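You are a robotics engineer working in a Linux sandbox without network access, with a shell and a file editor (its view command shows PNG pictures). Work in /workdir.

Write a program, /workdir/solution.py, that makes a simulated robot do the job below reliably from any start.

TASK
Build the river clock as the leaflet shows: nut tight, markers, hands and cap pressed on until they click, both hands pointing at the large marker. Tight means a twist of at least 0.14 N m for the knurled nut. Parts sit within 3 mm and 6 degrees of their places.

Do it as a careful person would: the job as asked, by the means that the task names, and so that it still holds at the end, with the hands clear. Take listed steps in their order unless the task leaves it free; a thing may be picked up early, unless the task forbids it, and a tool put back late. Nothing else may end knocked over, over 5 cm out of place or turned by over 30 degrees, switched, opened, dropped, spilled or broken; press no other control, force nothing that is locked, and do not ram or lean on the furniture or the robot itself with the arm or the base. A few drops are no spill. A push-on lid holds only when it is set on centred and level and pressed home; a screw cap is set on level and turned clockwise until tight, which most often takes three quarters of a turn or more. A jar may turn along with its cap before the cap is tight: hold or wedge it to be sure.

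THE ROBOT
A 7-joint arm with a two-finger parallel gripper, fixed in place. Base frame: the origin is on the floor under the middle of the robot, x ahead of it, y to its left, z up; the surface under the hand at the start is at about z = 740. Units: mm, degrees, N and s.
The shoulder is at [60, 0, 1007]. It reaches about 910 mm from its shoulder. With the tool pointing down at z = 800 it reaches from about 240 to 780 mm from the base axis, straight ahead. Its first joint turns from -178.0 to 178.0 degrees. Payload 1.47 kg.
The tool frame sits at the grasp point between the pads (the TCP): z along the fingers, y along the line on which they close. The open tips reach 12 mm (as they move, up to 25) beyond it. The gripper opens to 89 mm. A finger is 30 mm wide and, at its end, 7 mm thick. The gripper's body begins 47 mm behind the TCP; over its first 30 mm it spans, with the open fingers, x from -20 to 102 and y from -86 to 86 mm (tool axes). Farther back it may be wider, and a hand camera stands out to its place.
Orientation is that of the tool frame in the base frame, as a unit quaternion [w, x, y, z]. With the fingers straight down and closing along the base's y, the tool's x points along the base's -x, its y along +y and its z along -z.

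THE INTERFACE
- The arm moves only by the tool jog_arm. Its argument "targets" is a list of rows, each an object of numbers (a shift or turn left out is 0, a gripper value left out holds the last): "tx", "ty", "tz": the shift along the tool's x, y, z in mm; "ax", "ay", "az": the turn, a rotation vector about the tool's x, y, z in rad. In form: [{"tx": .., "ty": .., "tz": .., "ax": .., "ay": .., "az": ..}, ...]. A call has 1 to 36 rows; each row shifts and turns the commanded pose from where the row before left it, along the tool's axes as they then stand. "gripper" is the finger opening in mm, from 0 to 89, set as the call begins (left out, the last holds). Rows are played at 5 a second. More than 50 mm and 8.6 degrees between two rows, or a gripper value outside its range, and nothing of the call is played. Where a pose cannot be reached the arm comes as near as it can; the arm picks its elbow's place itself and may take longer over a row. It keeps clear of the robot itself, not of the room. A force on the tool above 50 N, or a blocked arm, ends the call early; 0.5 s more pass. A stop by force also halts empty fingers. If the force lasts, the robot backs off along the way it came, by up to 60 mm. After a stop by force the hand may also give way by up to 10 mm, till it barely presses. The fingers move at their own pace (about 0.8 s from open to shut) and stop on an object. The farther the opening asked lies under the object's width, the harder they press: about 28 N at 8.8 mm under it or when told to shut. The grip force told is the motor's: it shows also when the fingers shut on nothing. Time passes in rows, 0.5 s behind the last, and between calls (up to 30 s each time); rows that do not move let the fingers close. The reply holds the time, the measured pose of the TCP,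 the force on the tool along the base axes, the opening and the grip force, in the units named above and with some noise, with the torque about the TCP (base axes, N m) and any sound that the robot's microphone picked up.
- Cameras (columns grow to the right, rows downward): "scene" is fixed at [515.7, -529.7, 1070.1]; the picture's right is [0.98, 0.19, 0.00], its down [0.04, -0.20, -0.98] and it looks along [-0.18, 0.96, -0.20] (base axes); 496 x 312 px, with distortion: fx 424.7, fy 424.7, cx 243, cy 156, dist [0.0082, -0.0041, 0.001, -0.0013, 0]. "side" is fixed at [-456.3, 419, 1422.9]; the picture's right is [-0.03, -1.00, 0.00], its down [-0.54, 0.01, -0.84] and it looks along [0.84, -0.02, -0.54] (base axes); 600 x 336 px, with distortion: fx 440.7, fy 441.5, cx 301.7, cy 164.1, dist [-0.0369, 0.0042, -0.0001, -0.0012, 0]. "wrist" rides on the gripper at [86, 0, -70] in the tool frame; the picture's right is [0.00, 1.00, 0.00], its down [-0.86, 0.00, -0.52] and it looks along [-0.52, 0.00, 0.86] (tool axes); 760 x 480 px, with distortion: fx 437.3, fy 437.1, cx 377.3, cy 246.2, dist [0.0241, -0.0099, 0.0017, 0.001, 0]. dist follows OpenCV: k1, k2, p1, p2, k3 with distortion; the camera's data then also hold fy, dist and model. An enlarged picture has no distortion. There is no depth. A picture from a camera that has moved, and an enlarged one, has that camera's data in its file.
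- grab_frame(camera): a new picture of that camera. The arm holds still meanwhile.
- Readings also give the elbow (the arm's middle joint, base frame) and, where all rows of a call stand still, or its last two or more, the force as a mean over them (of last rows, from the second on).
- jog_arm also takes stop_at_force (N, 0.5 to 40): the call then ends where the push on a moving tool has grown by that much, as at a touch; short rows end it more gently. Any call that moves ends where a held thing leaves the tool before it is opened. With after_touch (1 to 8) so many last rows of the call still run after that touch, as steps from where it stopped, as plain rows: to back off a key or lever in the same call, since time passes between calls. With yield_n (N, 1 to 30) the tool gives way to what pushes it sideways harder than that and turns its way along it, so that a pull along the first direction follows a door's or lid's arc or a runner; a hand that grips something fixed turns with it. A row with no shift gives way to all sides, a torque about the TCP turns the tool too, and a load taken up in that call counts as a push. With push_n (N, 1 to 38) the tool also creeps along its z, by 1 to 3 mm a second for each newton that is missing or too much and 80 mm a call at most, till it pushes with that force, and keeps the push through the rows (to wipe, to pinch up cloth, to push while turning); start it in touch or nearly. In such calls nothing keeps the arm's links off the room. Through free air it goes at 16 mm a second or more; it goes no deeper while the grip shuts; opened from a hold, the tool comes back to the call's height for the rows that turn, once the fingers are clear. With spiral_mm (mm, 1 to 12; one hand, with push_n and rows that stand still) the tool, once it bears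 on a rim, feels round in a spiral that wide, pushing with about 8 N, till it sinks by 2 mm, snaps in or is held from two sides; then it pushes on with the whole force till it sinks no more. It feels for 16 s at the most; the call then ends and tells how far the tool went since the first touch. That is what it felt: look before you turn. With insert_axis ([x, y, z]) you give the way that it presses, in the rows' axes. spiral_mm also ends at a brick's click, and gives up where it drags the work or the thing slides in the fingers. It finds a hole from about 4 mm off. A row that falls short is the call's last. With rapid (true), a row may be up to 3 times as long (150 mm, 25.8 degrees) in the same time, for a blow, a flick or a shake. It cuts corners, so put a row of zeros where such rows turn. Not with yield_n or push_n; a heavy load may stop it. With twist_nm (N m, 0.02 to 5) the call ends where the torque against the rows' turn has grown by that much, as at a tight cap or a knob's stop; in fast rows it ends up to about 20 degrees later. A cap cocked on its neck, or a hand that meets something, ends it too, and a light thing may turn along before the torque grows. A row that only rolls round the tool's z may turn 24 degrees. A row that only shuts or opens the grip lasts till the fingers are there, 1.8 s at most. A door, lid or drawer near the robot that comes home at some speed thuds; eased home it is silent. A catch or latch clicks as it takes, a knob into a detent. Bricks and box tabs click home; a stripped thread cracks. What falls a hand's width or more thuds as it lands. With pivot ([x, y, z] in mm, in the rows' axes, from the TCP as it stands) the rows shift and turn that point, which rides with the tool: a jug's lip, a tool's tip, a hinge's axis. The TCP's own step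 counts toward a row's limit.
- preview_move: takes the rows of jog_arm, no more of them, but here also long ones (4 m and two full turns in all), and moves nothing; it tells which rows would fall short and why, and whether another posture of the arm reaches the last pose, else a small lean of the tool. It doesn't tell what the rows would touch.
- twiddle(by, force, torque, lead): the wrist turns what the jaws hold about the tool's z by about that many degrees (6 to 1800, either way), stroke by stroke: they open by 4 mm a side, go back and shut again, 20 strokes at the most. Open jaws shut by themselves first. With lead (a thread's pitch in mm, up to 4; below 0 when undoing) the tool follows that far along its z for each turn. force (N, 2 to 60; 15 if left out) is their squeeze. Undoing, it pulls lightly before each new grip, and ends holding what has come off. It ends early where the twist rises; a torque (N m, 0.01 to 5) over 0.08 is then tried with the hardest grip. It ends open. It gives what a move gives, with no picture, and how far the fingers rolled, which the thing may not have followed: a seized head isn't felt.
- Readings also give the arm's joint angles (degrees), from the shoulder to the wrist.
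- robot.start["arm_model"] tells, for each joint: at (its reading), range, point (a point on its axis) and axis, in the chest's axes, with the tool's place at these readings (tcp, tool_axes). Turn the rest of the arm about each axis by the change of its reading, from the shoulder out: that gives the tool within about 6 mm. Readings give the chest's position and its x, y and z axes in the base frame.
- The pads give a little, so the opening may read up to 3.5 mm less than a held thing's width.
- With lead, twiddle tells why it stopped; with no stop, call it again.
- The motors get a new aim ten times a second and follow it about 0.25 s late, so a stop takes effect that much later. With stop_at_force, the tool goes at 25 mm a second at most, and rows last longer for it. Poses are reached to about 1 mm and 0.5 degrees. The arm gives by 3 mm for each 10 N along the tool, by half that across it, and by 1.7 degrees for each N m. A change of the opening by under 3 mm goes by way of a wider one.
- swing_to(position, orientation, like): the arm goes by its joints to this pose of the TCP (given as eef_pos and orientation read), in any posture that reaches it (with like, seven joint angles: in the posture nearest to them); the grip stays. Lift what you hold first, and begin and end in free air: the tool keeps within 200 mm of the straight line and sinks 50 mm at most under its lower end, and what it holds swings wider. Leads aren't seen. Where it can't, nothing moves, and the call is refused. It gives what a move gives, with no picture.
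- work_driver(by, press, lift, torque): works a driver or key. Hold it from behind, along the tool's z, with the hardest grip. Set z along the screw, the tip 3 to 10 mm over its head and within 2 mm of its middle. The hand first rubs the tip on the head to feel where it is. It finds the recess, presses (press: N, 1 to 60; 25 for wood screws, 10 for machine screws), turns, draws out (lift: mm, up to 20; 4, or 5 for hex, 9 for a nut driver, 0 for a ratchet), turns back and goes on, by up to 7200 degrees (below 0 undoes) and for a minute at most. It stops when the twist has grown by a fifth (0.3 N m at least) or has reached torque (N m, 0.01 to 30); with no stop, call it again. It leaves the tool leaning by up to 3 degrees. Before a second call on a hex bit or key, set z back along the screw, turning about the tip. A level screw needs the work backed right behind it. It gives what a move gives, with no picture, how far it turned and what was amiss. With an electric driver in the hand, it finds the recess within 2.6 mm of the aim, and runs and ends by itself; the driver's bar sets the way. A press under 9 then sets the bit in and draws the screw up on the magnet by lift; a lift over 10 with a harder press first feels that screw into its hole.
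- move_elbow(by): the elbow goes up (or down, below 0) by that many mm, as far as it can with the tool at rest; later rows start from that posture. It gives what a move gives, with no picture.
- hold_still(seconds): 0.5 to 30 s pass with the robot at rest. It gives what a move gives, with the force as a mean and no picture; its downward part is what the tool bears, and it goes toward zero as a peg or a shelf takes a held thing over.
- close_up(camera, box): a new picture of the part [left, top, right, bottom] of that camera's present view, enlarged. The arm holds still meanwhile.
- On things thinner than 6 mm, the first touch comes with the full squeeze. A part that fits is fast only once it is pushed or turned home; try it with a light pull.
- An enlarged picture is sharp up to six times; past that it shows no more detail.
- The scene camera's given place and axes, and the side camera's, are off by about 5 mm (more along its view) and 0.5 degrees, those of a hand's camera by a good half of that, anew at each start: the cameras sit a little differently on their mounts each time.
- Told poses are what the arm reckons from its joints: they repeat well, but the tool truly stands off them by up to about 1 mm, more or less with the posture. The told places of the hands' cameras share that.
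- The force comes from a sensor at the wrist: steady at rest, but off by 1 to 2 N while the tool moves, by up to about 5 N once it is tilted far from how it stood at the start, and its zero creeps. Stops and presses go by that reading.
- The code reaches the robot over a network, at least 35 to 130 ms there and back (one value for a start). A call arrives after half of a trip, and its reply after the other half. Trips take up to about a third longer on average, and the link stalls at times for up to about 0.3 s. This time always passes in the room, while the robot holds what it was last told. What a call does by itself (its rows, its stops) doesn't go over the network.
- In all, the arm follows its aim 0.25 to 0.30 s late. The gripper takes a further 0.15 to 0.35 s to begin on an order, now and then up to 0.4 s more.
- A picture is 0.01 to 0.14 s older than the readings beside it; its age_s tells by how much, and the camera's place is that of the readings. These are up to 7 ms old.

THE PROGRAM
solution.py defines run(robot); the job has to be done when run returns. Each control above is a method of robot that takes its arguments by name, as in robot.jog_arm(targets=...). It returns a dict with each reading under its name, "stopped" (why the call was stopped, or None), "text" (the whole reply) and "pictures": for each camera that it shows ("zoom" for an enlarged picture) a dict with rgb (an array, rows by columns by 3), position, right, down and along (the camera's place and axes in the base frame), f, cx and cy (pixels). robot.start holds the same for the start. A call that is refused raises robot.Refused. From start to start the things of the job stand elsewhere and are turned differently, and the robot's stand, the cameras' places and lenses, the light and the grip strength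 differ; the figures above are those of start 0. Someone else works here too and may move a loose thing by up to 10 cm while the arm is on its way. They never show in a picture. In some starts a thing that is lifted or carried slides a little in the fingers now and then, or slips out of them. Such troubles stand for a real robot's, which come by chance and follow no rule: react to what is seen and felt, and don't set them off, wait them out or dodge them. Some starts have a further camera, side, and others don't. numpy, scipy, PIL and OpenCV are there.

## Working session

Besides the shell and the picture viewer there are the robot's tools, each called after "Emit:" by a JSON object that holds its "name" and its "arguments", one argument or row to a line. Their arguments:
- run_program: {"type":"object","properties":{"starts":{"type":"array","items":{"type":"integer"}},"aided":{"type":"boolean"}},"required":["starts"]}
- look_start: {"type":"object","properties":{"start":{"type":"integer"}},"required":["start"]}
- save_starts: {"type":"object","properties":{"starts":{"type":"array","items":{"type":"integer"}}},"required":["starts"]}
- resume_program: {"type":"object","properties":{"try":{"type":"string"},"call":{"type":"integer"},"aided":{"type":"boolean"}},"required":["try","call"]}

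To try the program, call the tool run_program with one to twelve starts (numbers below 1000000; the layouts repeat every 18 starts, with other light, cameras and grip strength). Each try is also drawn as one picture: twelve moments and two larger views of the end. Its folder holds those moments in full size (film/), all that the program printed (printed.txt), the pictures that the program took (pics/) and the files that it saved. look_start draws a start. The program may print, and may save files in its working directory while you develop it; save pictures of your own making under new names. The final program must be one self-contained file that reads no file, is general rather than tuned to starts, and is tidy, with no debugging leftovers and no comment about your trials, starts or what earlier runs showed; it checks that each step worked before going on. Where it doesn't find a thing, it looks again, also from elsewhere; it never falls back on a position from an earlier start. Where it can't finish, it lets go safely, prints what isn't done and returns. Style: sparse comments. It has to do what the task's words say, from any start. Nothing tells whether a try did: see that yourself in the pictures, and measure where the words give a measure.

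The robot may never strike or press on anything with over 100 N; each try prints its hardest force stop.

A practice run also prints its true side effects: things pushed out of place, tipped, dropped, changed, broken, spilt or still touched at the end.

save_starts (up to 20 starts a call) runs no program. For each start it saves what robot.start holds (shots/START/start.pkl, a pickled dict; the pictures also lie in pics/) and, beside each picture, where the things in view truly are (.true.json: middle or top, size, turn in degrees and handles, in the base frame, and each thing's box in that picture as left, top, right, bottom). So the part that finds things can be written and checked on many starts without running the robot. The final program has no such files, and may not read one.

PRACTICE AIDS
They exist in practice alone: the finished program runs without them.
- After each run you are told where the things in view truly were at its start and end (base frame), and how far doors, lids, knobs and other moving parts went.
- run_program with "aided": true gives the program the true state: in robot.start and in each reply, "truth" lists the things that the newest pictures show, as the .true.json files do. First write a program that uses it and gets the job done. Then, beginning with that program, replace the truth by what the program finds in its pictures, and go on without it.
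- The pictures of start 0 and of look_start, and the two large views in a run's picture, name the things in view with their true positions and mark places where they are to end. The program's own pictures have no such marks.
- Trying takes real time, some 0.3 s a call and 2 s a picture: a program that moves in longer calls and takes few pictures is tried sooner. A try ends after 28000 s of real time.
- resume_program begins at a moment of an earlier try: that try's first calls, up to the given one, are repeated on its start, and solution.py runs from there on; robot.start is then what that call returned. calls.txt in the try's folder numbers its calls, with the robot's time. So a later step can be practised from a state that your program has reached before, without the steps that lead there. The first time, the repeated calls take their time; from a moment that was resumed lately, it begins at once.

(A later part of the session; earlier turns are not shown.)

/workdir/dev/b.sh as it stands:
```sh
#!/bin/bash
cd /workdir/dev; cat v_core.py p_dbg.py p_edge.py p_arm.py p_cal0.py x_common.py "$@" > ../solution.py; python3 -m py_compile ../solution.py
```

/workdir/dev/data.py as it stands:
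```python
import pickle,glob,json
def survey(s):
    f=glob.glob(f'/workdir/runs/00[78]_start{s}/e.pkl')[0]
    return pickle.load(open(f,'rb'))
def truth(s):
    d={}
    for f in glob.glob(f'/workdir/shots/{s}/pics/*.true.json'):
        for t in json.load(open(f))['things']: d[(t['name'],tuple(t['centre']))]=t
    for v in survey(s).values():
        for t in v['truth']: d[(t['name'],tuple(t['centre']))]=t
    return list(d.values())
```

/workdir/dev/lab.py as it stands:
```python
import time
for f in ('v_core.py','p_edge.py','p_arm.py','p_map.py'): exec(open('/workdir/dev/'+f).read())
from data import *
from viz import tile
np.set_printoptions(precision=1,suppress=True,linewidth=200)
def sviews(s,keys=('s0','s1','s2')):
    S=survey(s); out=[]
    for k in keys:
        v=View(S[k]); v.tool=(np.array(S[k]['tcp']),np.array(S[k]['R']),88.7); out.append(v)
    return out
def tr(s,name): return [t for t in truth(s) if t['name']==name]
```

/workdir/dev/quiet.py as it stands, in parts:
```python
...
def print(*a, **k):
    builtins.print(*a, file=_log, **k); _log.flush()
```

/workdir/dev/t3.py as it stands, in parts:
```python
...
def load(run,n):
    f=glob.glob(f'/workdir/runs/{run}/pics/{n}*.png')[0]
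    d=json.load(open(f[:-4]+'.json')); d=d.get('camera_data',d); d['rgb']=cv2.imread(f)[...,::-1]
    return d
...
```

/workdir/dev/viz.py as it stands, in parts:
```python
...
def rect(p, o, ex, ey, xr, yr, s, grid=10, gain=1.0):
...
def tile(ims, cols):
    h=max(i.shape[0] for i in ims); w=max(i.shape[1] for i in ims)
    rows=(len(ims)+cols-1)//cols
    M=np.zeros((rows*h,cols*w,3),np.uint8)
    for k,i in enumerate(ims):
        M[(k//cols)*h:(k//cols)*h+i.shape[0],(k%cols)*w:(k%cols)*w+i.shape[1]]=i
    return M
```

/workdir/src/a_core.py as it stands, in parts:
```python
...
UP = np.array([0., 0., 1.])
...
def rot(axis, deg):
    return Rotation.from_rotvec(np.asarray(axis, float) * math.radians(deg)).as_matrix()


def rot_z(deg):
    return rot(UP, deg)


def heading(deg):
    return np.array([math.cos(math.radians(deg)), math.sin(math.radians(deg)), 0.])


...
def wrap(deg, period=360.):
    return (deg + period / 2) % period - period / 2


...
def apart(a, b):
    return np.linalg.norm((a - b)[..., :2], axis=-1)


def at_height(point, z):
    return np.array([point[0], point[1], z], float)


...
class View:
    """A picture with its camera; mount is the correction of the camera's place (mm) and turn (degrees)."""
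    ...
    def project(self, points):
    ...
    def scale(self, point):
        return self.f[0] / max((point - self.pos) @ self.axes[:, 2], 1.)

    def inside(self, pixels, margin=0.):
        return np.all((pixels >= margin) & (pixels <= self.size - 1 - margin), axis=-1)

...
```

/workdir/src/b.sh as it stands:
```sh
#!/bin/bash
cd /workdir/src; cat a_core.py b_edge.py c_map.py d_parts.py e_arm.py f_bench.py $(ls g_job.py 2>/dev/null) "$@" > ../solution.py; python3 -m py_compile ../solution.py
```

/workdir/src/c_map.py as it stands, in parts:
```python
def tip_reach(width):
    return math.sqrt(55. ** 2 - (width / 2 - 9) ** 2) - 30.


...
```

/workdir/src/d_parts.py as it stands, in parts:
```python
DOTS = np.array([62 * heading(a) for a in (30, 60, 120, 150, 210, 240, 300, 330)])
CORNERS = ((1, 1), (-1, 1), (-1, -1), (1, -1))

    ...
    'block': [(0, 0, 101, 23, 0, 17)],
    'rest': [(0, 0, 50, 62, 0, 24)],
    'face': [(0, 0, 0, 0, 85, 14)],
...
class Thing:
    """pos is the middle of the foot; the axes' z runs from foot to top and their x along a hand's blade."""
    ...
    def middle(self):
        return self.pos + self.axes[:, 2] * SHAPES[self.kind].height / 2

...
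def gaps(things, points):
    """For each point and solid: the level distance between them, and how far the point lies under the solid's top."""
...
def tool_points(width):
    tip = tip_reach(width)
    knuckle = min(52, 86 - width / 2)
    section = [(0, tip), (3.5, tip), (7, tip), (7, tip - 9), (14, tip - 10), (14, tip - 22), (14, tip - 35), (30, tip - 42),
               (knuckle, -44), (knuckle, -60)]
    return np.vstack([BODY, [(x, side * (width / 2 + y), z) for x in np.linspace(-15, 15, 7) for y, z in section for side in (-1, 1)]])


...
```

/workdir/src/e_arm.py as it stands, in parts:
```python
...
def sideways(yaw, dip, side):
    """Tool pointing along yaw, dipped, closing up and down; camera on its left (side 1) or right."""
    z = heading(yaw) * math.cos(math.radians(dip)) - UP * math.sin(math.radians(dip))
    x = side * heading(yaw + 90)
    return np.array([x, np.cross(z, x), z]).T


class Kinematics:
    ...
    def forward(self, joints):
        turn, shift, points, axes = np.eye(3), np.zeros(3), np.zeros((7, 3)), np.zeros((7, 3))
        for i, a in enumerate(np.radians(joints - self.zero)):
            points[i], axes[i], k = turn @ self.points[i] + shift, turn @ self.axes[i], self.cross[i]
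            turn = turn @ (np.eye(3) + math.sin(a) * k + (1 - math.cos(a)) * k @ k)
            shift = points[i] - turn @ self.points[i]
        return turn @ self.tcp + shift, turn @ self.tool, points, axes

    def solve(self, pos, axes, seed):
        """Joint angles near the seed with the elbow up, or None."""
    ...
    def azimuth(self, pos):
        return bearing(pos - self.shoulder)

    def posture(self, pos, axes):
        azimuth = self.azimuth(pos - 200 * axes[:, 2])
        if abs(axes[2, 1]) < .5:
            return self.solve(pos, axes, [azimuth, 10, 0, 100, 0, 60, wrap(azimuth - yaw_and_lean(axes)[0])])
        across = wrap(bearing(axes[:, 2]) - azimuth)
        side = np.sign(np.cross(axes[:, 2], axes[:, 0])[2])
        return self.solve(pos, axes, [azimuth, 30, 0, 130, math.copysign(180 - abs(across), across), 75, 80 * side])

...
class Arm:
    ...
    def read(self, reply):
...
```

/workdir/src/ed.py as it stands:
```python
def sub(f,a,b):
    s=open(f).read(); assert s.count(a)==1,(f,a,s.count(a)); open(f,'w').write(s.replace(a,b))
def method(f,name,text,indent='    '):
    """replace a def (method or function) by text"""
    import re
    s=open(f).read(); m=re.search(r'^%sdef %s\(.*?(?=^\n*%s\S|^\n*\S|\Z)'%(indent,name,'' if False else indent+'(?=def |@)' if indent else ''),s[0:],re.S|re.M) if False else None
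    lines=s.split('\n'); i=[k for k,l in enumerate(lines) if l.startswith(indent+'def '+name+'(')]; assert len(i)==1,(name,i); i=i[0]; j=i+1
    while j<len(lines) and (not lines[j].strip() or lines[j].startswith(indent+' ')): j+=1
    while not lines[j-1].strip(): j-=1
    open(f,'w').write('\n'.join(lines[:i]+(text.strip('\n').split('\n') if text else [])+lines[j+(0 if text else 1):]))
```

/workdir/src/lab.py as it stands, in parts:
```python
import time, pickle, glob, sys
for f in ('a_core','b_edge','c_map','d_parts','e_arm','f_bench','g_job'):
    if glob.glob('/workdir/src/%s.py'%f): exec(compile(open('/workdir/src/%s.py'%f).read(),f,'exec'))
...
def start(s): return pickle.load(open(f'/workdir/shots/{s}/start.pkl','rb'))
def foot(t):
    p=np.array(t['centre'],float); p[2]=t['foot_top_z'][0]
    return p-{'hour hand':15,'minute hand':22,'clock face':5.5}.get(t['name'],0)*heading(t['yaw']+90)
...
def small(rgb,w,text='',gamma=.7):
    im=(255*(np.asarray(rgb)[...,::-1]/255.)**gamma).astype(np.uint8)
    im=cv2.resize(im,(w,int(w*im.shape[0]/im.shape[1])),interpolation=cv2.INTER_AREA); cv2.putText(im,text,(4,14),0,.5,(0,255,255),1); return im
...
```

View /workdir/m1.png

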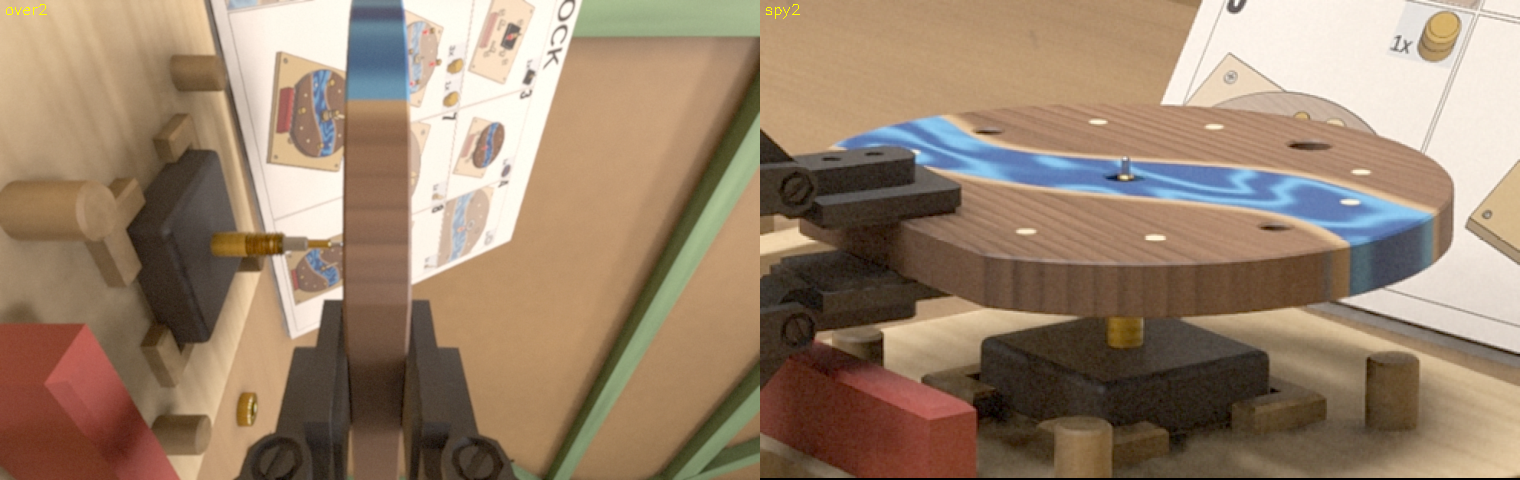

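```bash
cd /workdir/src; cat > t10.py <<'E'
from lab import *
jigs=pickle.load(open('../dev/jigs.pkl','rb'))
def pinch(edge,F,turn,dip,width,side,gap=0.,depth=21.):
    R=F@sideways(90+turn,dip,side); up=R[:,1]*np.sign(R[2,1])
    return edge+up*(width/2-gap)+R[:,2]*(depth-tip_reach(width)),R
for s in range(18):
    kin=Kinematics(start(s)); T=[t for t in old_truth(s) if t['name']=='clock face'][0]; c=foot(T); fy=T['yaw']; J=at_height(jigs[s][1],752); jy=jigs[s][2]
    out=[]
    for side in (1,-1):
      for turn in (-24,-12,0,12,24):
        F=rot_z(fy); e=c+F@[-12*side,-74,0]; G=rot_z(jy); ej=J+G@[-12*side,-74,0]
        back=F@heading(90+turn)*-40
        P=[pinch(e+back+130*UP,F,turn,32,36,side),pinch(e+back,F,turn,32,36,side),pinch(e,F,turn,32,36,side),pinch(e+28*UP,F,turn,14,14,side),pinch(at_height(e,845),F,turn,0,14,side)]
        P+=[pinch(at_height(e+(ej-e)*a,845),rot_z(fy+(jy-fy)*a),turn,0,14,side) for a in (.33,.66,1)]+[pinch(at_height(ej,795),G,turn,0,14,side),pinch(at_height(ej-35*G[:,1],790),G,turn,12,21,side),pinch(at_height(ej-40*G[:,1],880),G,turn,12,21,side)]
        q=kin.posture(*P[0]); jump=0; j6=[]
        for p in P[1:]:
            if q is None: break
            q2=kin.solve(*p,q)
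            if q2 is not None: jump=max(jump,np.abs(q2-q).max()); j6.append(q2[5]); low=kin.forward(q2)[2][4:6,2].min()
            q=q2
        out.append('  -   ' if q is None else '%3d/%3d'%(jump,min(np.abs(j6))))
    print(s,'%.0f %.0f'%(apart(c,kin.shoulder),wrap(fy+90-kin.azimuth(c))),' '.join(out))
E
python3 t10.py; python3 -c "
from lab import *
print(Kinematics(start(0)).limits)"
```

```text
0 650 -9   -      -      -      -      -      -      -      -      -      -   
1 506 -26   -      -      -      -      -      -      -      -      -      -   
2 546 -14   -      -      -      -      -      -      -      -      -      -   
3 622 21   -      -      -      -      -      -      -      -      -      -   
4 639 8   -      -      -      -      -      -      -      -      -      -   
5 563 -60   -      -      -      -      -      -      -      -      -      -   
6 554 -41   -      -      -      -      -      -      -      -      -      -   
7 409 4   -      -      -      -      -      -      -      -      -      -   
8 541 -48   -      -      -      -      -      -      -      -      -      -   
9 483 -28   -      -      -      -      -      -      -      -      -      -   
10 630 -33   -      -      -      -      -      -      -      -      -      -   
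11 537 -3   -      -      -      -      -      -      -      -      -      -   
12 421 1   -      -      -      -      -      -      -      -      -      -   
13 581 7   -      -      -      -      -      -      -      -      -      -   
14 572 -3   -      -      -      -      -      -      -      -      -      -   
15 466 -19   -      -      -      -      -      -      -      -      -      -   
16 714 -4   -      -      -      -      -      -      -      -      -      -   
17 536 -3   -      -      -      -      -      -      -      -      -      -   
[[-175.  175.]
 [-116.  118.]
 [-175.  175.]
 [  -3.  181.]
 [-175.  175.]
 [ -95.  178.]
 [-175.  175.]]
```

```bash
cd /workdir/src; grep -n "def posture" -A22 ../dev/p_arm.py; grep -n "def swing" -A14 ../dev/p_arm.py; grep -h "joint angles\|swing" ../runs/013_start0/calls.txt | head -5; cat ../dev/t_ik.py | head -50
```

```text
59:    def posture(self, pos, axes):
60-        azimuth = self.azimuth(pos - 200 * axes[:, 2])
61-        if axes[2, 2] < -.62:
62-            return self.solve(pos, axes, [azimuth, 10, 0, 100, 0, 60, wrap(azimuth - bearing(axes[:, 0]))])
63-        across = wrap(bearing(axes[:, 2]) - azimuth)
64-        side = np.sign(np.cross(axes[:, 2], axes[:, 0])[2])
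65-        return self.solve(pos, axes, [azimuth, 30, 0, 130, math.copysign(180 - abs(across), across), 75, 80 * side])
66-
67-
68-class Arm:
69-    def __init__(self, robot):
70-        self.robot, self.kin = robot, Kinematics(robot.start)
71-        self.mount = np.zeros(6)
72-        self.heard = ''
73-        self.read(robot.start)
74-        self.aim = self.pos, self.axes
75-        self.lens = self.look()
76-        self.lens_place = self.axes.T @ (self.lens.pos - self.pos), self.axes.T @ self.lens.axes
77-
78-    def read(self, reply):
79-        w, x, y, z = reply['orientation']
80-        self.pos, self.axes = np.array(reply['eef_pos'], float), Rotation.from_quat([x, y, z, w]).as_matrix()
81-        self.force = np.array(reply.get('mean force', reply['wrist_force']), float)
129:    def swing(self, pos, axes):
130-        joints = self.kin.posture(pos, axes)
131-        if joints is None:
132-            return False
133-        x, y, z, w = Rotation.from_matrix(axes).as_quat()
134-        try:
135-            self.read(self.robot.swing_to(position=[float(v) for v in pos], orientation=[float(v) for v in (w, x, y, z)],
136-                                          like=[float(v) for v in joints]))
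137-        except self.robot.Refused:
138-            return False
139-        self.aim = self.pos, self.axes
140-        return not self.reply['stopped']
141-
142-    def look(self):
143-        return View(self.robot.grab_frame(camera='wrist')['pictures']['wrist'], self.mount)
2 6.3 s swing_to
5 11.1 s swing_to
8 15.9 s swing_to
47 77.4 s swing_to
from lib0 import *
from v_core import heading, UP
from data import *
st=pickle.load(open('../shots/0/start.pkl','rb')); K=Kin(st)
np.set_printoptions(precision=0,suppress=True,linewidth=200)
def side(h,tilt,s):
    z=heading(h)*math.cos(math.radians(tilt))-UP*math.sin(math.radians(tilt))
    x=s*np.cross(UP,heading(h)); return np.array([x,np.cross(z,x),z]).T
rng=np.random.default_rng(0)
for name,(jx,jy) in (('near',(372,357)),('far',(550,385)),('mid',(378,491))):
  for az in (180,205,235,270):
    for tilt,zz in ((0,802),(28,780)):
        o=np.array([jx,jy,zz]); R=side(az-45+180,tilt,1); p=o+heading(az-45)*95
        sols=[]
        for t in range(25):
            q0=np.array([math.degrees(math.atan2(p[1],p[0]-60)),20,0,100,0,50,0])+rng.normal(size=7)*[40,30,50,30,120,40,100]
            q,e=K.ik(p,R,np.clip(q0,K.lim[:,0]+5,K.lim[:,1]-5))
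            if e<1:
                pts=K.fk(q)[2]; sols.append((pts[5,2]-zz+.1*pts[3,2]-.15*abs(q[2]),q,pts[5],pts[3]))
        sols.sort(key=lambda x:-x[0])
        print(name,az,tilt,len(sols),*(sols[0][1:] if sols else []))
```

```bash
cd /workdir/src; python3 - <<'E'
exec(open('t10.py').read().split('for s in range')[0])
s=0; side=1; turn=0
kin=Kinematics(start(s)); T=[t for t in old_truth(s) if t['name']=='clock face'][0]; c=foot(T); fy=T['yaw']; J=at_height(jigs[s][1],752); jy=jigs[s][2]
F=rot_z(fy); e=c+F@[-12*side,-74,0]; G=rot_z(jy); ej=J+G@[-12*side,-74,0]
back=F@heading(90+turn)*-40
P=[pinch(e+back+130*UP,F,turn,32,36,side),pinch(e+back,F,turn,32,36,side),pinch(e,F,turn,32,36,side),pinch(e+28*UP,F,turn,14,14,side),pinch(at_height(e,845),F,turn,0,14,side)]
P+=[pinch(at_height(e+(ej-e)*a,845),rot_z(fy+(jy-fy)*a),turn,0,14,side) for a in (.33,.66,1)]+[pinch(at_height(ej,795),G,turn,0,14,side),pinch(at_height(ej-35*G[:,1],790),G,turn,12,21,side),pinch(at_height(ej-40*G[:,1],880),G,turn,12,21,side)]
for p in P: print(p[0],kin.posture(*p))
print(c,fy,J,jy)
E
grep -h "swing" ../runs/01[1-4]_start0/log.txt | head -5
```

```text
[176.2 533.9 911. ] [  77.9    4.9   -0.2  131.7 -144.3   17.2   61.8]
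[176.2 533.9 781. ] [  80.8   23.6    0.1  131.9 -157.5   34.7   79.2]
[192.5 570.4 781. ] [  79.1   28.4    0.1  123.3 -157.8   30.9   77.8]
[188.8 562.3 799.8] [  82.6   28.8    0.1  134.4 -161.2   60.    84.4]
[188.1 560.6 852. ] [  84.3   27.2    0.1  139.5 -161.2   77.5   85.7]
[234.3 525.3 852. ] [ 47.5  74.3   0.5  50.6  63.9 121.7 137.8]
[269.7 490.4 852. ] None
[310.  443.9 852. ] [  73.7   22.2    0.1  150.7 -150.5   83.9   86.5]
[310.  443.9 802. ] [  74.4   33.8    0.3  146.7 -149.9   90.5   90.2]
[286.7 420.9 801.1] [  75.    21.7    0.1  152.5 -148.6   73.1   86.9]
[283.1 417.4 891.1] [  73.3    0.     0.   157.  -146.3   58.2   77.2]
[230.8 627.  764. ] -24.0 [374. 490. 752.] 314.55382952682197
 77 swing<pick_face 172.1,534.3,909.8 d -214.4,32.5,29.7 F -0.5,0.8,-1.1 T 0.06,-0.12,-0.11 w 36.0 0 j 80,5,0,133,-126,23,50
swing True
 77 swing 171.9,534.8,910.8 d -214.6,33.0,30.7 F -0.5,0.6,-1.1 T 0.08,-0.12,-0.10 w 36.0 0
 77 swing<pick_face 172.1,534.3,909.8 d -214.4,32.5,29.7 F -0.5,0.8,-1.1 T 0.06,-0.12,-0.11 w 36.0 0
swing True
```

```bash
cd /workdir/src; sed -i 's/jy=jigs\[s\]\[2\]$/jy=fy+wrap(jigs[s][2]-fy)/' t10.py; python3 t10.py
```

```text
0 650 -9  22/ 40  26/ 35  29/ 30   -     28/ 31  23/ 39  26/ 34  29/ 30   -     28/ 32
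1 506 -26  30/ 55   -      -      -      -     32/ 54   -      -      -      -   
2 546 -14  28/ 48   -      -      -     31/ 39  28/ 47   -      -      -     31/ 39
3 622 21   -      -      -     23/ 42  21/ 48   -      -      -     22/ 42  21/ 49
4 639 8  28/ 33   -     29/ 31  27/ 34  24/ 39  28/ 32   -     29/ 31  26/ 35  23/ 40
5 563 -60  30/ 69  27/ 63  33/ 58   -      -     28/ 68  29/ 62  36/ 57   -      -   
6 554 -41  31/ 63   -      -      -      -      -      -      -      -      -   
7 409 4   -      -      -      -      -      -      -      -      -      -   
8 541 -48  27/ 67  32/ 60   -      -      -     29/ 66   -      -      -      -   
9 483 -28  31/ 56   -      -      -      -      -      -      -      -      -   
10 630 -33  26/ 57   -      -      -      -     27/ 56   -      -      -      -   
11 537 -3  29/ 44  29/ 41   -     31/ 40  28/ 42  30/ 44  30/ 41   -     31/ 40  29/ 42
12 421 1   -      -      -      -      -      -      -      -      -      -   
13 581 7  28/ 38   -      -     28/ 38  26/ 42  29/ 37   -      -     27/ 39  26/ 43
14 572 -3  27/ 42  28/ 39   -      -      -     27/ 41  29/ 38   -      -      -   
15 466 -19   -      -      -      -      -      -      -      -      -      -   
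16 714 -4  23/ 34  26/ 27   -      -     26/ 27  23/ 33  27/ 26   -     29/ 23  26/ 29
17 536 -3  29/ 44  32/ 41   -      -      -     30/ 44   -      -      -      -   
```

```bash
cd /workdir/src; cat > t10.py <<'E'
from lab import *
jigs=pickle.load(open('../dev/jigs.pkl','rb'))
def rim_point(az,side):
    p=-12*side*heading(az-90+180+180*0)*-1*-1
    left=heading(az+270); base=12*side*left; d=heading(az)
    r=math.sqrt(85**2-144)
    if d[1]<0: r=min(r,(-74-base[1])/d[1])
    return base+r*d
def pinch(edge,F,az,dip,width,side,gap=0.,depth=21.):
    R=F@sideways(az+180,dip,side); up=R[:,1]*np.sign(R[2,1])
    return edge+up*(width/2-gap)+R[:,2]*(depth-tip_reach(width)),R
for s in range(18):
    kin=Kinematics(start(s)); T=[t for t in old_truth(s) if t['name']=='clock face'][0]; c=foot(T); fy=T['yaw']; J=at_height(jigs[s][1],752); jy=fy+wrap(jigs[s][2]-fy)
    things=[Thing('jig',J,rot_z(jy)),Thing('rest',at_height(c,740),rot_z(fy-12))]
    out=[]
    for side in (1,-1):
      for az in range(190,341,10):
        F=rot_z(fy); e=c+F@rim_point(az,side); G=rot_z(jy); ej=J+G@rim_point(az,side)
        back=F@heading(az)*40; bj=G@heading(az)
        P=[pinch(e+back+130*UP,F,az,32,36,side),pinch(e+back,F,az,32,36,side,2),pinch(e,F,az,32,36,side,2),pinch(e+28*UP,F,az,14,14,side),pinch(at_height(e,845),F,az,0,14,side)]
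        P+=[pinch(at_height(e+(ej-e)*a,845),rot_z(fy+(jy-fy)*a),az,0,14,side) for a in (.33,.66,1)]+[pinch(at_height(ej,803),G,az,0,14,side),pinch(at_height(ej+22*bj,791),G,az,12,21,side),pinch(at_height(ej+40*bj,880),G,az,12,21,side)]
        q=kin.posture(*P[0]); m=99
        for p in P[1:]:
            if q is None: break
            q2=kin.solve(*p,q)
            if q2 is not None and np.abs(q2-q).max()>45: q2=None
            if q2 is not None: m=min(m,(q2-kin.limits[:,0]).min(),(kin.limits[:,1]-q2).min(),q2[3]-30)
            q=q2
        if q is None: out.append(' .. '); continue
        hit=''
        for name,(p,R),w in (('p',P[2],36),('P',P[8],14),('P',P[9],21)):
            d,depth=gaps(things,p+tool_points(w)@R.T)
            if np.where(depth>0,d,99).min()<0: hit=name
        out.append('%2d%-2s'%(m,hit))
      out.append('|')
    print('%2d'%s,''.join(out))
print('  ',''.join('%-4d'%a for a in range(190,341,10)))
E
python3 t10.py
```

```text
 0  .. 18P 45P 63P 61P 48p 37p 29P 13p  ..  8P 23P 28p 37P 45p 41p | .. 30P 39p 42P 46p 44P 34P 26P  9p  .. 13p 24p 32P 42P 53p 59p |
 1  .. 31P 51P 45P 33P 22p 11p  ..  ..  ..  ..  .. 14p 21P 28  36p |11P 39P 51P 41P 29p 17P  8P  ..  ..  ..  ..  6p 16P 24P 32p 41p |
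 2 18P 43P 51P 38P 27P 18p 11p  ..  ..  ..  .. 22P 28p 36P 45p 47p |29P 47p 46p 34P 23p 15P 11P  ..  ..  .. 10p 24p 32P 40P 49p 55p |
 3 44P 61P 56p 47P 34P 15p  ..  ..  .. 19P 25P 32P 42p 42P 35p  .. |42P 46p 50p 43P 30p 11P  ..  ..  .. 22P 27p 36p 46P 49P 25p  .. |
 4 38P 57P 66P 56P 45P 37p 21p  ..  6p 25P 37P 45P 48p 44P 41p 37p |39P 42P 46p 50P 41p 34P 16P  .. 10p 29P 39p 49p 61P 64P 50p 27p |
 5  ..  ..  ..  ..  .. 22p 24p 16P 11p  ..  ..  ..  ..  ..  .. 12  | ..  ..  ..  ..  .. 31P 21P 14P 10p  ..  ..  ..  ..  ..  .. 17  |
 6  ..  ..  .. 24P 32P 21p 10p  ..  ..  ..  ..  ..  .. 10P 24  32  | ..  ..  .. 33P 28p 16P  7P  ..  ..  ..  ..  ..  .. 16P 27  35  |
 7 55  46P 37P 29P 20P  ..  ..  ..  ..  ..  .. 14P 23p 31P 40  47  |49P 41P 33P 25P 16P  ..  ..  ..  ..  ..  .. 18p 27P 36P 44p 53p |
 8  ..  ..  ..  .. 38P 28p 16p  7P  ..  ..  ..  ..  ..  .. 18  25  | ..  ..  .. 21P 35p 23P 13P  ..  ..  ..  ..  ..  ..  .. 21  28  |
 9  5P 35P 53P 45P 33P 21p 11p  ..  ..  ..  ..  ..  9p 16P 23  31p |18P 42P 53P 40P 28p 17P  7P  ..  ..  ..  ..  .. 12P 19P 27p 35p |
10  ..  ..  ..  .. 35P 26p 20p  ..  ..  ..  ..  ..  6p 25P 43  41  | ..  ..  .. 25P 31p 24P 17P  ..  ..  ..  ..  .. 10P 29P 46  41  |
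11 48P 63P 65P 52P 40P 28p 18p 12P  ..  6P 12P 18P 27p 39P 51p 51p |46P 49P 52P 47P 35p 24P 16P 10P  ..  9P 13p 21p 31P 43P 56p 67p |
12 59  50P 41P 33P 24P 16P  ..  ..  ..  ..  .. 14P 22p 31P 39  48  |48P 46P 37P 29P 20P  ..  ..  ..  ..  ..  .. 17p 26P 35P 43p 52  |
13 38P 57P 63P 53P 44P 34p 24p  ..  .. 12P 22P 28P 37p 49P 47p 45p |41P 46P 50p 48P 40p 30P 19P  ..  .. 17P 23p 31p 42P 54P 66p 49p |
14 33P 52P 60P 60P 50P 38p 26p 16P  ..  ..  ..  .. 10p 20P 32p 44p |40P 47P 49p 52P 46p 33P 22P 13P  ..  ..  ..  6p 14P 25P 36p 49p |
15 39P 56P 49P 37P 25P 14p  ..  ..  ..  ..  ..  7P 13p 20P 28p 37p |46P 54P 45P 32P 21p 10P  ..  ..  ..  ..  ..  9p 17P 24P 32p 42p |
16  ..  .. 33p 53P 59P 47p 38p 22P  ..  .. 20P 35P 42p 40P 35p 31p | .. 12p 32p 36P 40p 44P 36P 19P  ..  .. 24p 37p 46P 58P 51p 30p |
17 48P 62P 61P 52P 40P 28p 17p  7P  ..  ..  ..  .. 15p 26P 38p 50p |48P 50P 52p 47P 35p 23P 13P  ..  ..  ..  ..  9p 19P 30P 42p 55p |
   190 200 210 220 230 240 250 260 270 280 290 300 310 320 330 340 
```

```bash
cd /workdir/src; ls ../runs/020_start0/film ../runs/014_start0/film ../runs/014_start0/pics | head -60; python3 - <<'E'
from lab import *
print([t for t in old_truth(0) if 'rest' in t['name'] or 'face' in t['name']])
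E
```

```text
../runs/014_start0/film:
00_68s.png
01_85s.png
02_110s.png
03_116s.png
04_120s.png
05_127s.png
06_135s.png
07_139s.png
08_144s.png
09_146s.png
10_150s.png
11_152s.png

../runs/014_start0/pics:
099_wrist.json
099_wrist.png
103_scene.json
103_scene.png
104_scene.json
104_scene.png
107_scene.json
107_scene.png
108_scene.json
108_scene.png
111_scene.json
111_scene.png
112_scene.json
112_scene.png
115_scene.json
115_scene.png
116_scene.json
116_scene.png
119_scene.json
119_scene.png
120_scene.json
120_scene.png
123_scene.json
123_scene.png
124_scene.json
124_scene.png
127_scene.json
127_scene.png
128_scene.json
128_scene.png
131_scene.json
131_scene.png
132_scene.json
132_scene.png
135_scene.json
135_scene.png
136_scene.json
136_scene.png
138_scene.json
138_scene.png
139_scene.json
139_scene.png
140_zoom.json
140_zoom.png
142_scene.json
[{'name': 'clock face', 'centre': [233.0, 632.0, 771.0], 'size': [170.0, 159.0, 14.0], 'yaw': -24.0, 'tilt': 0, 'foot_top_z': [764.0, 778.0]}, {'name': 'drying rest', 'centre': [231.0, 627.0, 752.0], 'size': [96.0, 120.0, 24.0], 'yaw': -36.0, 'tilt': 0, 'foot_top_z': [740.0, 764.0]}]
```

```bash
cd /workdir/src; python3 - <<'E'
from lab import *
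from viz import rect
best=[]
C=np.array([231,627,764.])
for f in sorted(glob.glob('/workdir/runs/01[4-9]_start0/pics/*wrist.png')+glob.glob('/workdir/runs/02[01]_start0/pics/*wrist.png')):
    p=json.load(open(f[:-4]+'.json')); p['rgb']=np.zeros((480,760,3))
    v=View(p,None,np.zeros(6)); c=v.project(C+np.array([[60,0,0],[-60,0,0],[0,60,0],[0,-60,0]])); 
    if v.inside(c).all(): best.append((v.scale(C),f))
best.sort(reverse=True); print(best[:4])
ims=[]
for _,f in best[:2]:
    p=json.load(open(f[:-4]+'.json')); p['rgb']=cv2.imread(f)[...,::-1]
    ims+=[rect(p,C,heading(-36),-heading(54),(-80,80),(-80,80),3.4,10,.7),small(p['rgb'],760)]
cv2.imwrite('/workdir/m1.png',tile(ims,2))
E
```

```text
[(np.float64(1.296318385621527), '/workdir/runs/015_start0/pics/133_wrist.png'), (np.float64(1.2959155858714835), '/workdir/runs/016_start0/pics/137_wrist.png')]
```

View /workdir/m1.png

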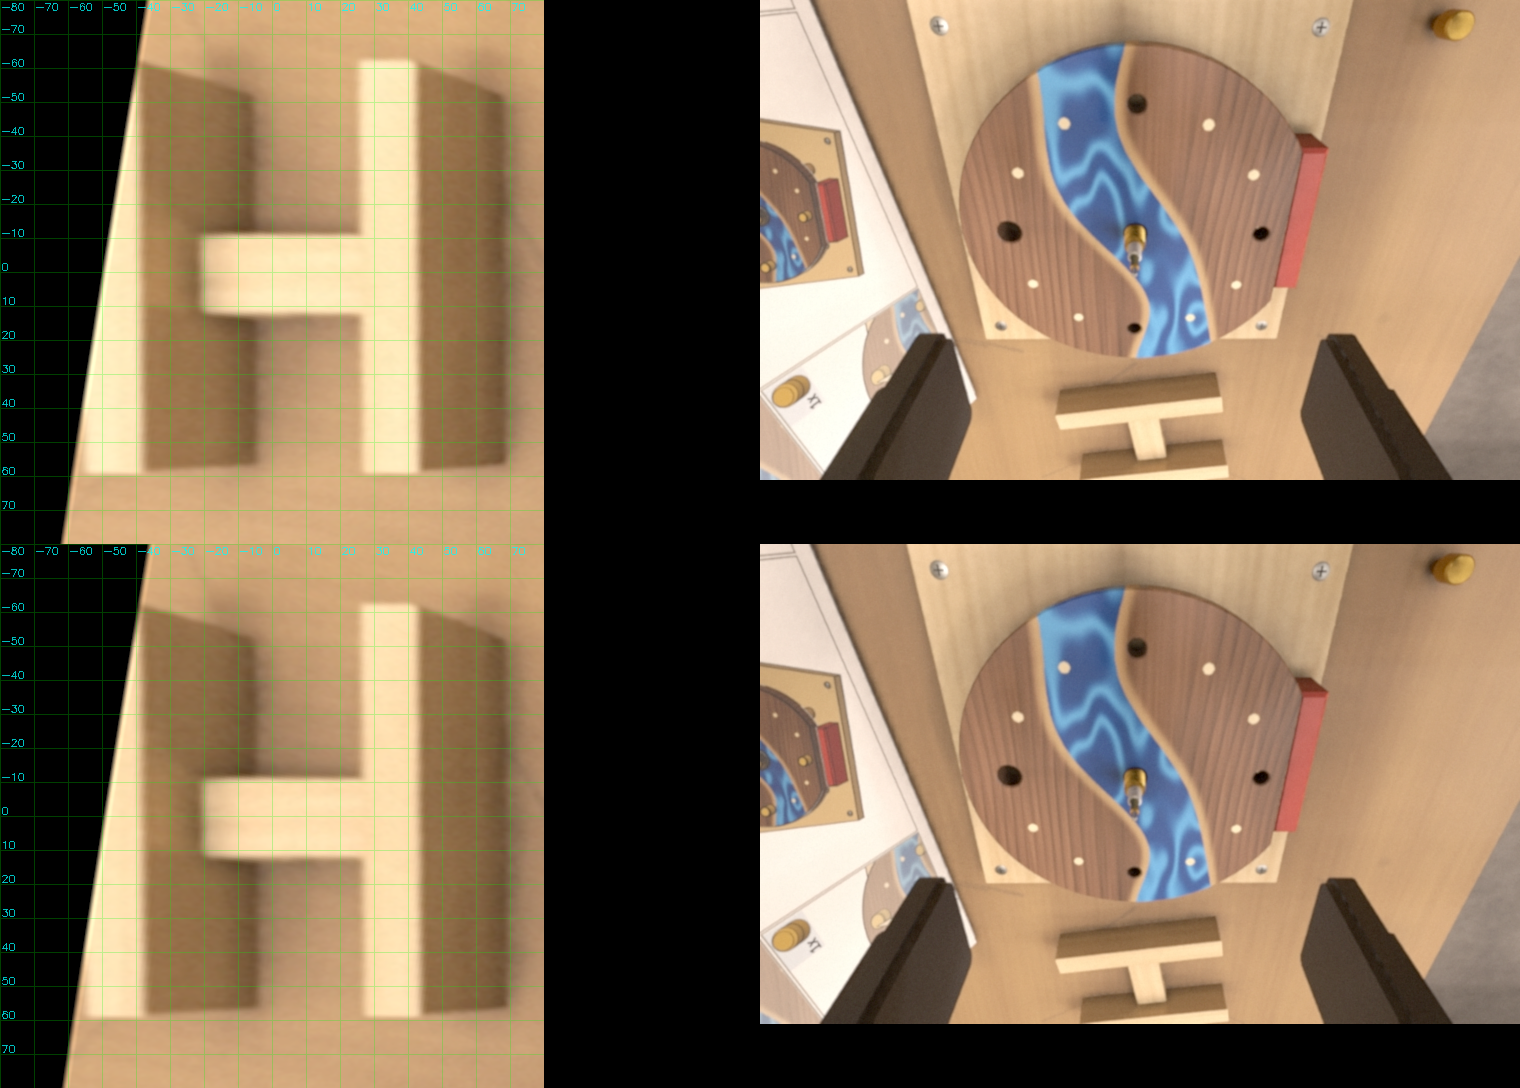

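```bash
cd /workdir/src; python3 - <<'E'
from ed import *
sub('d_parts.py',"'rest': [(0, 0, 50, 62, 0, 24)],","'rest': [(-40, 0, 8, 60, 0, 24), (40, 0, 8, 60, 0, 24), (0, 0, 32, 12, 0, 12)],")
E
cat > g_face.py <<'E'


class Pinch:
    """A hold on the face's rim from the side; angle is round the face, and the fingers point a little past its middle."""

    def __init__(self, angle, side):
        self.angle, self.side, self.out = angle, side, heading(angle)
        aside = 12 * side * heading(angle - 90)
        self.edge = aside + self.out * min(84., (74 + aside[1]) / max(-self.out[1], .1))

    def pose(self, pos, axes, dip=0., width=14., back=0., gap=0.):
        """Tool pose with the lower pad under the rim of a face at that pose."""
        tool = axes @ sideways(self.angle + 180, dip, self.side)
        up = tool[:, 1] * self.side
        return pos + axes @ (self.edge + back * self.out) + up * (width / 2 - gap) + tool[:, 2] * (21 - tip_reach(width)), tool

    def tipped(self, face, tilt, slide):
        """The face's pose when this side is raised: it pivots on the far edge of its rest and slides away."""
        edge = self.edge @ rot_z(REST_TURN)
        normal, reach = (heading(0), 48) if abs(edge[0]) / 48 > abs(edge[1]) / 60 else (heading(90), 60)
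        away = face.axes @ rot_z(REST_TURN) @ normal * -np.sign(normal @ edge)
        pivot, turn = face.pos + UP + reach * away, rot(np.cross(UP, away), tilt)
        return pivot + turn @ (-reach * away - face.axes @ self.out * slide), turn @ face.axes

    def picking(self, face):
        """Poses to come down, slide under the rim, lift it, close in, and raise the face."""
        def lifted(tilt, dip, width, **more):
            return self.pose(*self.tipped(face, tilt, tilt), dip - tilt, width, **more)

        before, tool = lifted(0, 32, 36, back=40, gap=2)
        last = lifted(12, 14.5, 22)
        return ([(before + 130 * UP, tool), (before + 25 * UP, tool)], [(before, tool), lifted(0, 32, 36, gap=2)],
                [lifted(tilt, 32 - 2 * tilt, 36) for tilt in (0, 2, 4, 6, 8)], [last],
                [(last[0] + 20 * UP, last[1]), self.pose(at_height(face.pos, 845), face.axes, back=-12)])

    def placing(self, shaft, axes):
        """Poses to thread the face on, tilted so that the knuckles stay high, and to slip out from under it."""
        def at(height, tilt):
            return shaft + height * UP, axes @ rot(np.cross(self.out, UP), tilt)

        threaded, tool = self.pose(*at(42.5, 9))
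        away = axes @ self.out
        leaving = [self.pose(threaded - (7 + drop) * UP + back * away - axes @ (self.edge - 4 * self.out), axes, dip, 23)
                   for drop, dip, back in ((4, 14, 10), (7, 17, 21), (2, 17, 36), (-90, 17, 42))]
        return [self.pose(*at(76, 0))], [self.pose(*at(60, 6)), self.pose(*at(50, 9)), (threaded, tool)], leaving
E
python3 - <<'E'
from ed import *
sub('d_parts.py',"CORNERS = (","REST_TURN = -12\nCORNERS = (")
E
sed -i "s/'f_bench','g_job'/'f_bench','g_face','h_job'/" lab.py; sed -i 's/\$(ls g_job.py 2>\/dev\/null)/g_face.py $(ls h_job.py 2>\/dev\/null)/' b.sh
cat > t10.py <<'E'
from lab import *
jigs=pickle.load(open('../dev/jigs.pkl','rb'))
for s in range(18):
    kin=Kinematics(start(s)); T=[t for t in old_truth(s) if t['name']=='clock face'][0]; c=foot(T); fy=T['yaw']; J=at_height(jigs[s][1],752); jy=fy+wrap(jigs[s][2]-fy)
    things=[Thing('jig',J,rot_z(jy)),Thing('rest',at_height(c,740),rot_z(fy-12))]; face=Thing('face',c,rot_z(fy))
    out=[]
    for side in (1,-1):
      for az in range(170,351,10):
        pi=Pinch(az,side); A=pi.picking(face); B=pi.placing(J,rot_z(jy))
        carry=[pi.pose(at_height(c+(J-c)*a,840),rot_z(fy+(jy-fy)*a)) for a in (.33,.66)]
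        P=sum(A,[])+carry+sum(B,[])
        q=kin.posture(*P[0]); m=99
        for p in P[1:]:
            if q is None: break
            q2=kin.solve(*p,q)
            if q2 is not None and np.abs(q2-q).max()>45: q2=None
            if q2 is not None: m=min(m,(q2-kin.limits[:,0]).min(),(kin.limits[:,1]-q2).min(),q2[3]-30)
            q=q2
        if q is None: out.append(' .. '); continue
        hit=''
        for name,ps,w in (('p',A[1]+A[2],36),('P',B[1],14),('L',B[2],23)):
          for p,R in ps:
            d,depth=gaps(things,p+tool_points(w)@R.T)
            if np.where(depth>-1,d,99).min()<1.5 and name not in hit: hit+=name
        out.append('%2d%-2s'%(m,hit[:2]))
      out.append('|')
    print('%2d'%s,''.join(out))
print('  ',(''.join('%-4d'%a for a in range(170,351,10))+' ')*2)
for p,R in sum(B,[]): print(p-J,(p+tool_points(23)@R.T)[:,2].min())
for p,R in sum(A,[]): print(p-c,(p+tool_points(36)@R.T)[:,2].min())
E
python3 t10.py
```

```text
 0  ..  ..  .. 20p 45p 63p 60p 47p 36p 29  12   ..  7p 23p 28p 36p 44p 40p 37p | ..  ..  .. 32p 38p 41p 45p 43  33  26   8p  .. 12p 24p 31p 41p 52p 59p 40p |
 1  ..  ..  4  35p 53p 44p 32p 20p 10p  ..  ..  ..  ..  .. 16p 21p 27p 35p 45p | ..  .. 18p 42p 49p 40p 27p 16   7   ..  ..  ..  ..  .. 18p 24p 31p 39p 49p |
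 2  ..  .. 23  46p 50p 37p 26p 17p 12p  ..  ..  ..  .. 24p 29p 35p 43p 44p 41p | ..  .. 32p 45p 45p 33p 22p 15  12   ..  ..  ..  6p 26p 32p 39p 48p 57p 39p |
 3  .. 22  46  63p 55p 47p 33p 15p  ..  ..  .. 18  25p 31p 41p 40p 37p  1p  .. | .. 32  39p 43p 46p 44p 30p 11   ..  ..  .. 22p 26p 35p 45p 50p 27p  ..  .. |
 4  ..  9P 41P 59pP69pP55p 45p 36p 20p  ..  6  25  37p 44p 46p 42p 39p 34p  4p | .. 24P 36pP40pP44p 48p 40p 34  16   .. 10p 29p 39p 48p 60p 67p 51p 29p  .. |
 5  ..  ..  ..  ..  ..  ..  .. 26p 23p 16  13   ..  ..  ..  ..  ..  .. 11  28  | ..  ..  ..  ..  ..  ..  .. 30  20  14  11p  ..  ..  ..  ..  ..  .. 16  31p |
 6  ..  ..  ..  ..  .. 27p 31p 19p  9p  ..  ..  ..  ..  ..  ..  8p 26p 32p 38p | ..  ..  ..  ..  .. 36p 26p 15   6   ..  ..  ..  ..  ..  .. 13  29  35p 42p |
 7 34  53  55  46p 37p 27p 18p  ..  ..  ..  ..  ..  .. 12p 21p 31p 39p 44  41p |40  43  46p 41p 33p 23p 14p  ..  ..  ..  ..  ..  .. 16p 25p 35p 44p 53p 39p |
 8  ..  ..  ..  ..  .. 14p 38p 26p 15p  6   ..  ..  ..  ..  ..  .. 17p 26  32  | ..  ..  ..  ..  .. 26p 34p 22  11   ..  ..  ..  ..  ..  ..  .. 22  29  35p |
 9  ..  .. 14P 38pP56p 44p 32p 20p  9p  ..  ..  ..  ..  .. 11p 15p 22p 29p 39p | ..  .. 24pP45p 51p 39p 27p 16   6   ..  ..  ..  ..  .. 13p 18p 25p 34p 44p |
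10  ..  ..  ..  ..  .. 14p 34p 26p 21p  ..  ..  ..  ..  ..  .. 23p 41p 39  29p | ..  ..  ..  ..  .. 27p 30p 24  16   ..  ..  ..  ..  ..  7p 26  44  44p 18p |
11  .. 29P 49P 66pP65pP51pP38p 27p 18p 12   ..  6  12p 17p 26p 37p 50p 47p 45p | 4P 37P 43pP46pP48pP46p 34p 23  15  11   .. 10p 13p 20p 30p 42p 55p 69p 61p |
12 21  44  59  50p 41p 32p 22p 13p  ..  ..  ..  ..  .. 12p 20p 29p 39p 46  43p |31  42  45p 45p 37p 27p 18p  ..  ..  ..  ..  ..  .. 15p 24p 34p 43p 52p 49p |
13  .. 12  41  59p 62p 51p 43p 33p 24p  ..  .. 11  22p 27p 36p 48p 45p 43p 38p | .. 25  39p 42p 45p 47p 39p 29  19   ..  .. 16p 23p 31p 41p 53p 66p 50p 28p |
14  ..  2  36P 54pP62p 60p 49p 37p 25p 15   ..  ..  ..  ..  9p 19p 31p 43p 44p | .. 18P 43pP45p 47p 50p 45p 32  21  12p  ..  ..  ..  6p 13p 24p 35p 48p 52p |
15  .. 22P 43P 59pP48p 36p 24p 13p  ..  ..  ..  ..  ..  9p 12p 18p 26p 36p 46p |-7P 30P 49p 51p 44p 31p 19p  9   ..  ..  ..  ..  .. 10p 15p 22p 31p 40p 51p |
16  ..  ..  ..  .. 33p 53p 58p 47p 38p 22   ..  .. 20p 35p 42p 39p 35p 31p  9p | ..  ..  .. 14p 31p 35p 40p 43  35  18   ..  .. 22p 37p 46p 57p 51p 30p  .. |
17  .. 29  50  63p 62p 51p 38p 26p 15p  6   ..  ..  ..  .. 13p 25p 37p 49p 48p | 7  37  47p 48p 50p 46p 34p 22  11   ..  ..  ..  ..  7p 18p 29p 41p 54p 61p |
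   170 180 190 200 210 220 230 240 250 260 270 280 290 300 310 320 330 340 350  170 180 190 200 210 220 230 240 250 260 270 280 290 300 310 320 330 340 350  
[ 59.8 -65.6  83. ] 771.5
[ 59.1 -64.6  76.2] 769.603467770623
[ 58.5 -63.8  70.7] 766.8392677339349
[ 58.5 -63.8  63.2] 759.3392677339349
[ 67.1 -76.2  64.3] 765.3174814528136
[ 73.  -84.8  61.3] 765.463734798423
[ 81.5 -97.1  66.3] 770.463734798423
[  84.9 -102.1  158.3] 862.463734798423
[110.1 -44.9 146.3] 874.248666473477
[110.1 -44.9  41.3] 769.248666473477
[110.1 -44.9  16.3] 744.248666473477
[ 74.8 -26.2  16.3] 744.248666473477
[ 73.8 -25.7  18. ] 745.9447626657899
[ 73.1 -25.2  22.9] 745.774230975457
[ 72.2 -24.7  27.7] 745.5745124571789
[ 71.2 -24.2  32.2] 745.3627935098881
[ 70.1 -23.5  36.4] 745.1559374476476
[ 67.9 -22.3  37.5] 744.6263981470125
[ 67.9 -22.3  57.5] 764.6263981470125
[ 72.7 -25.1  88. ] 782.0
```

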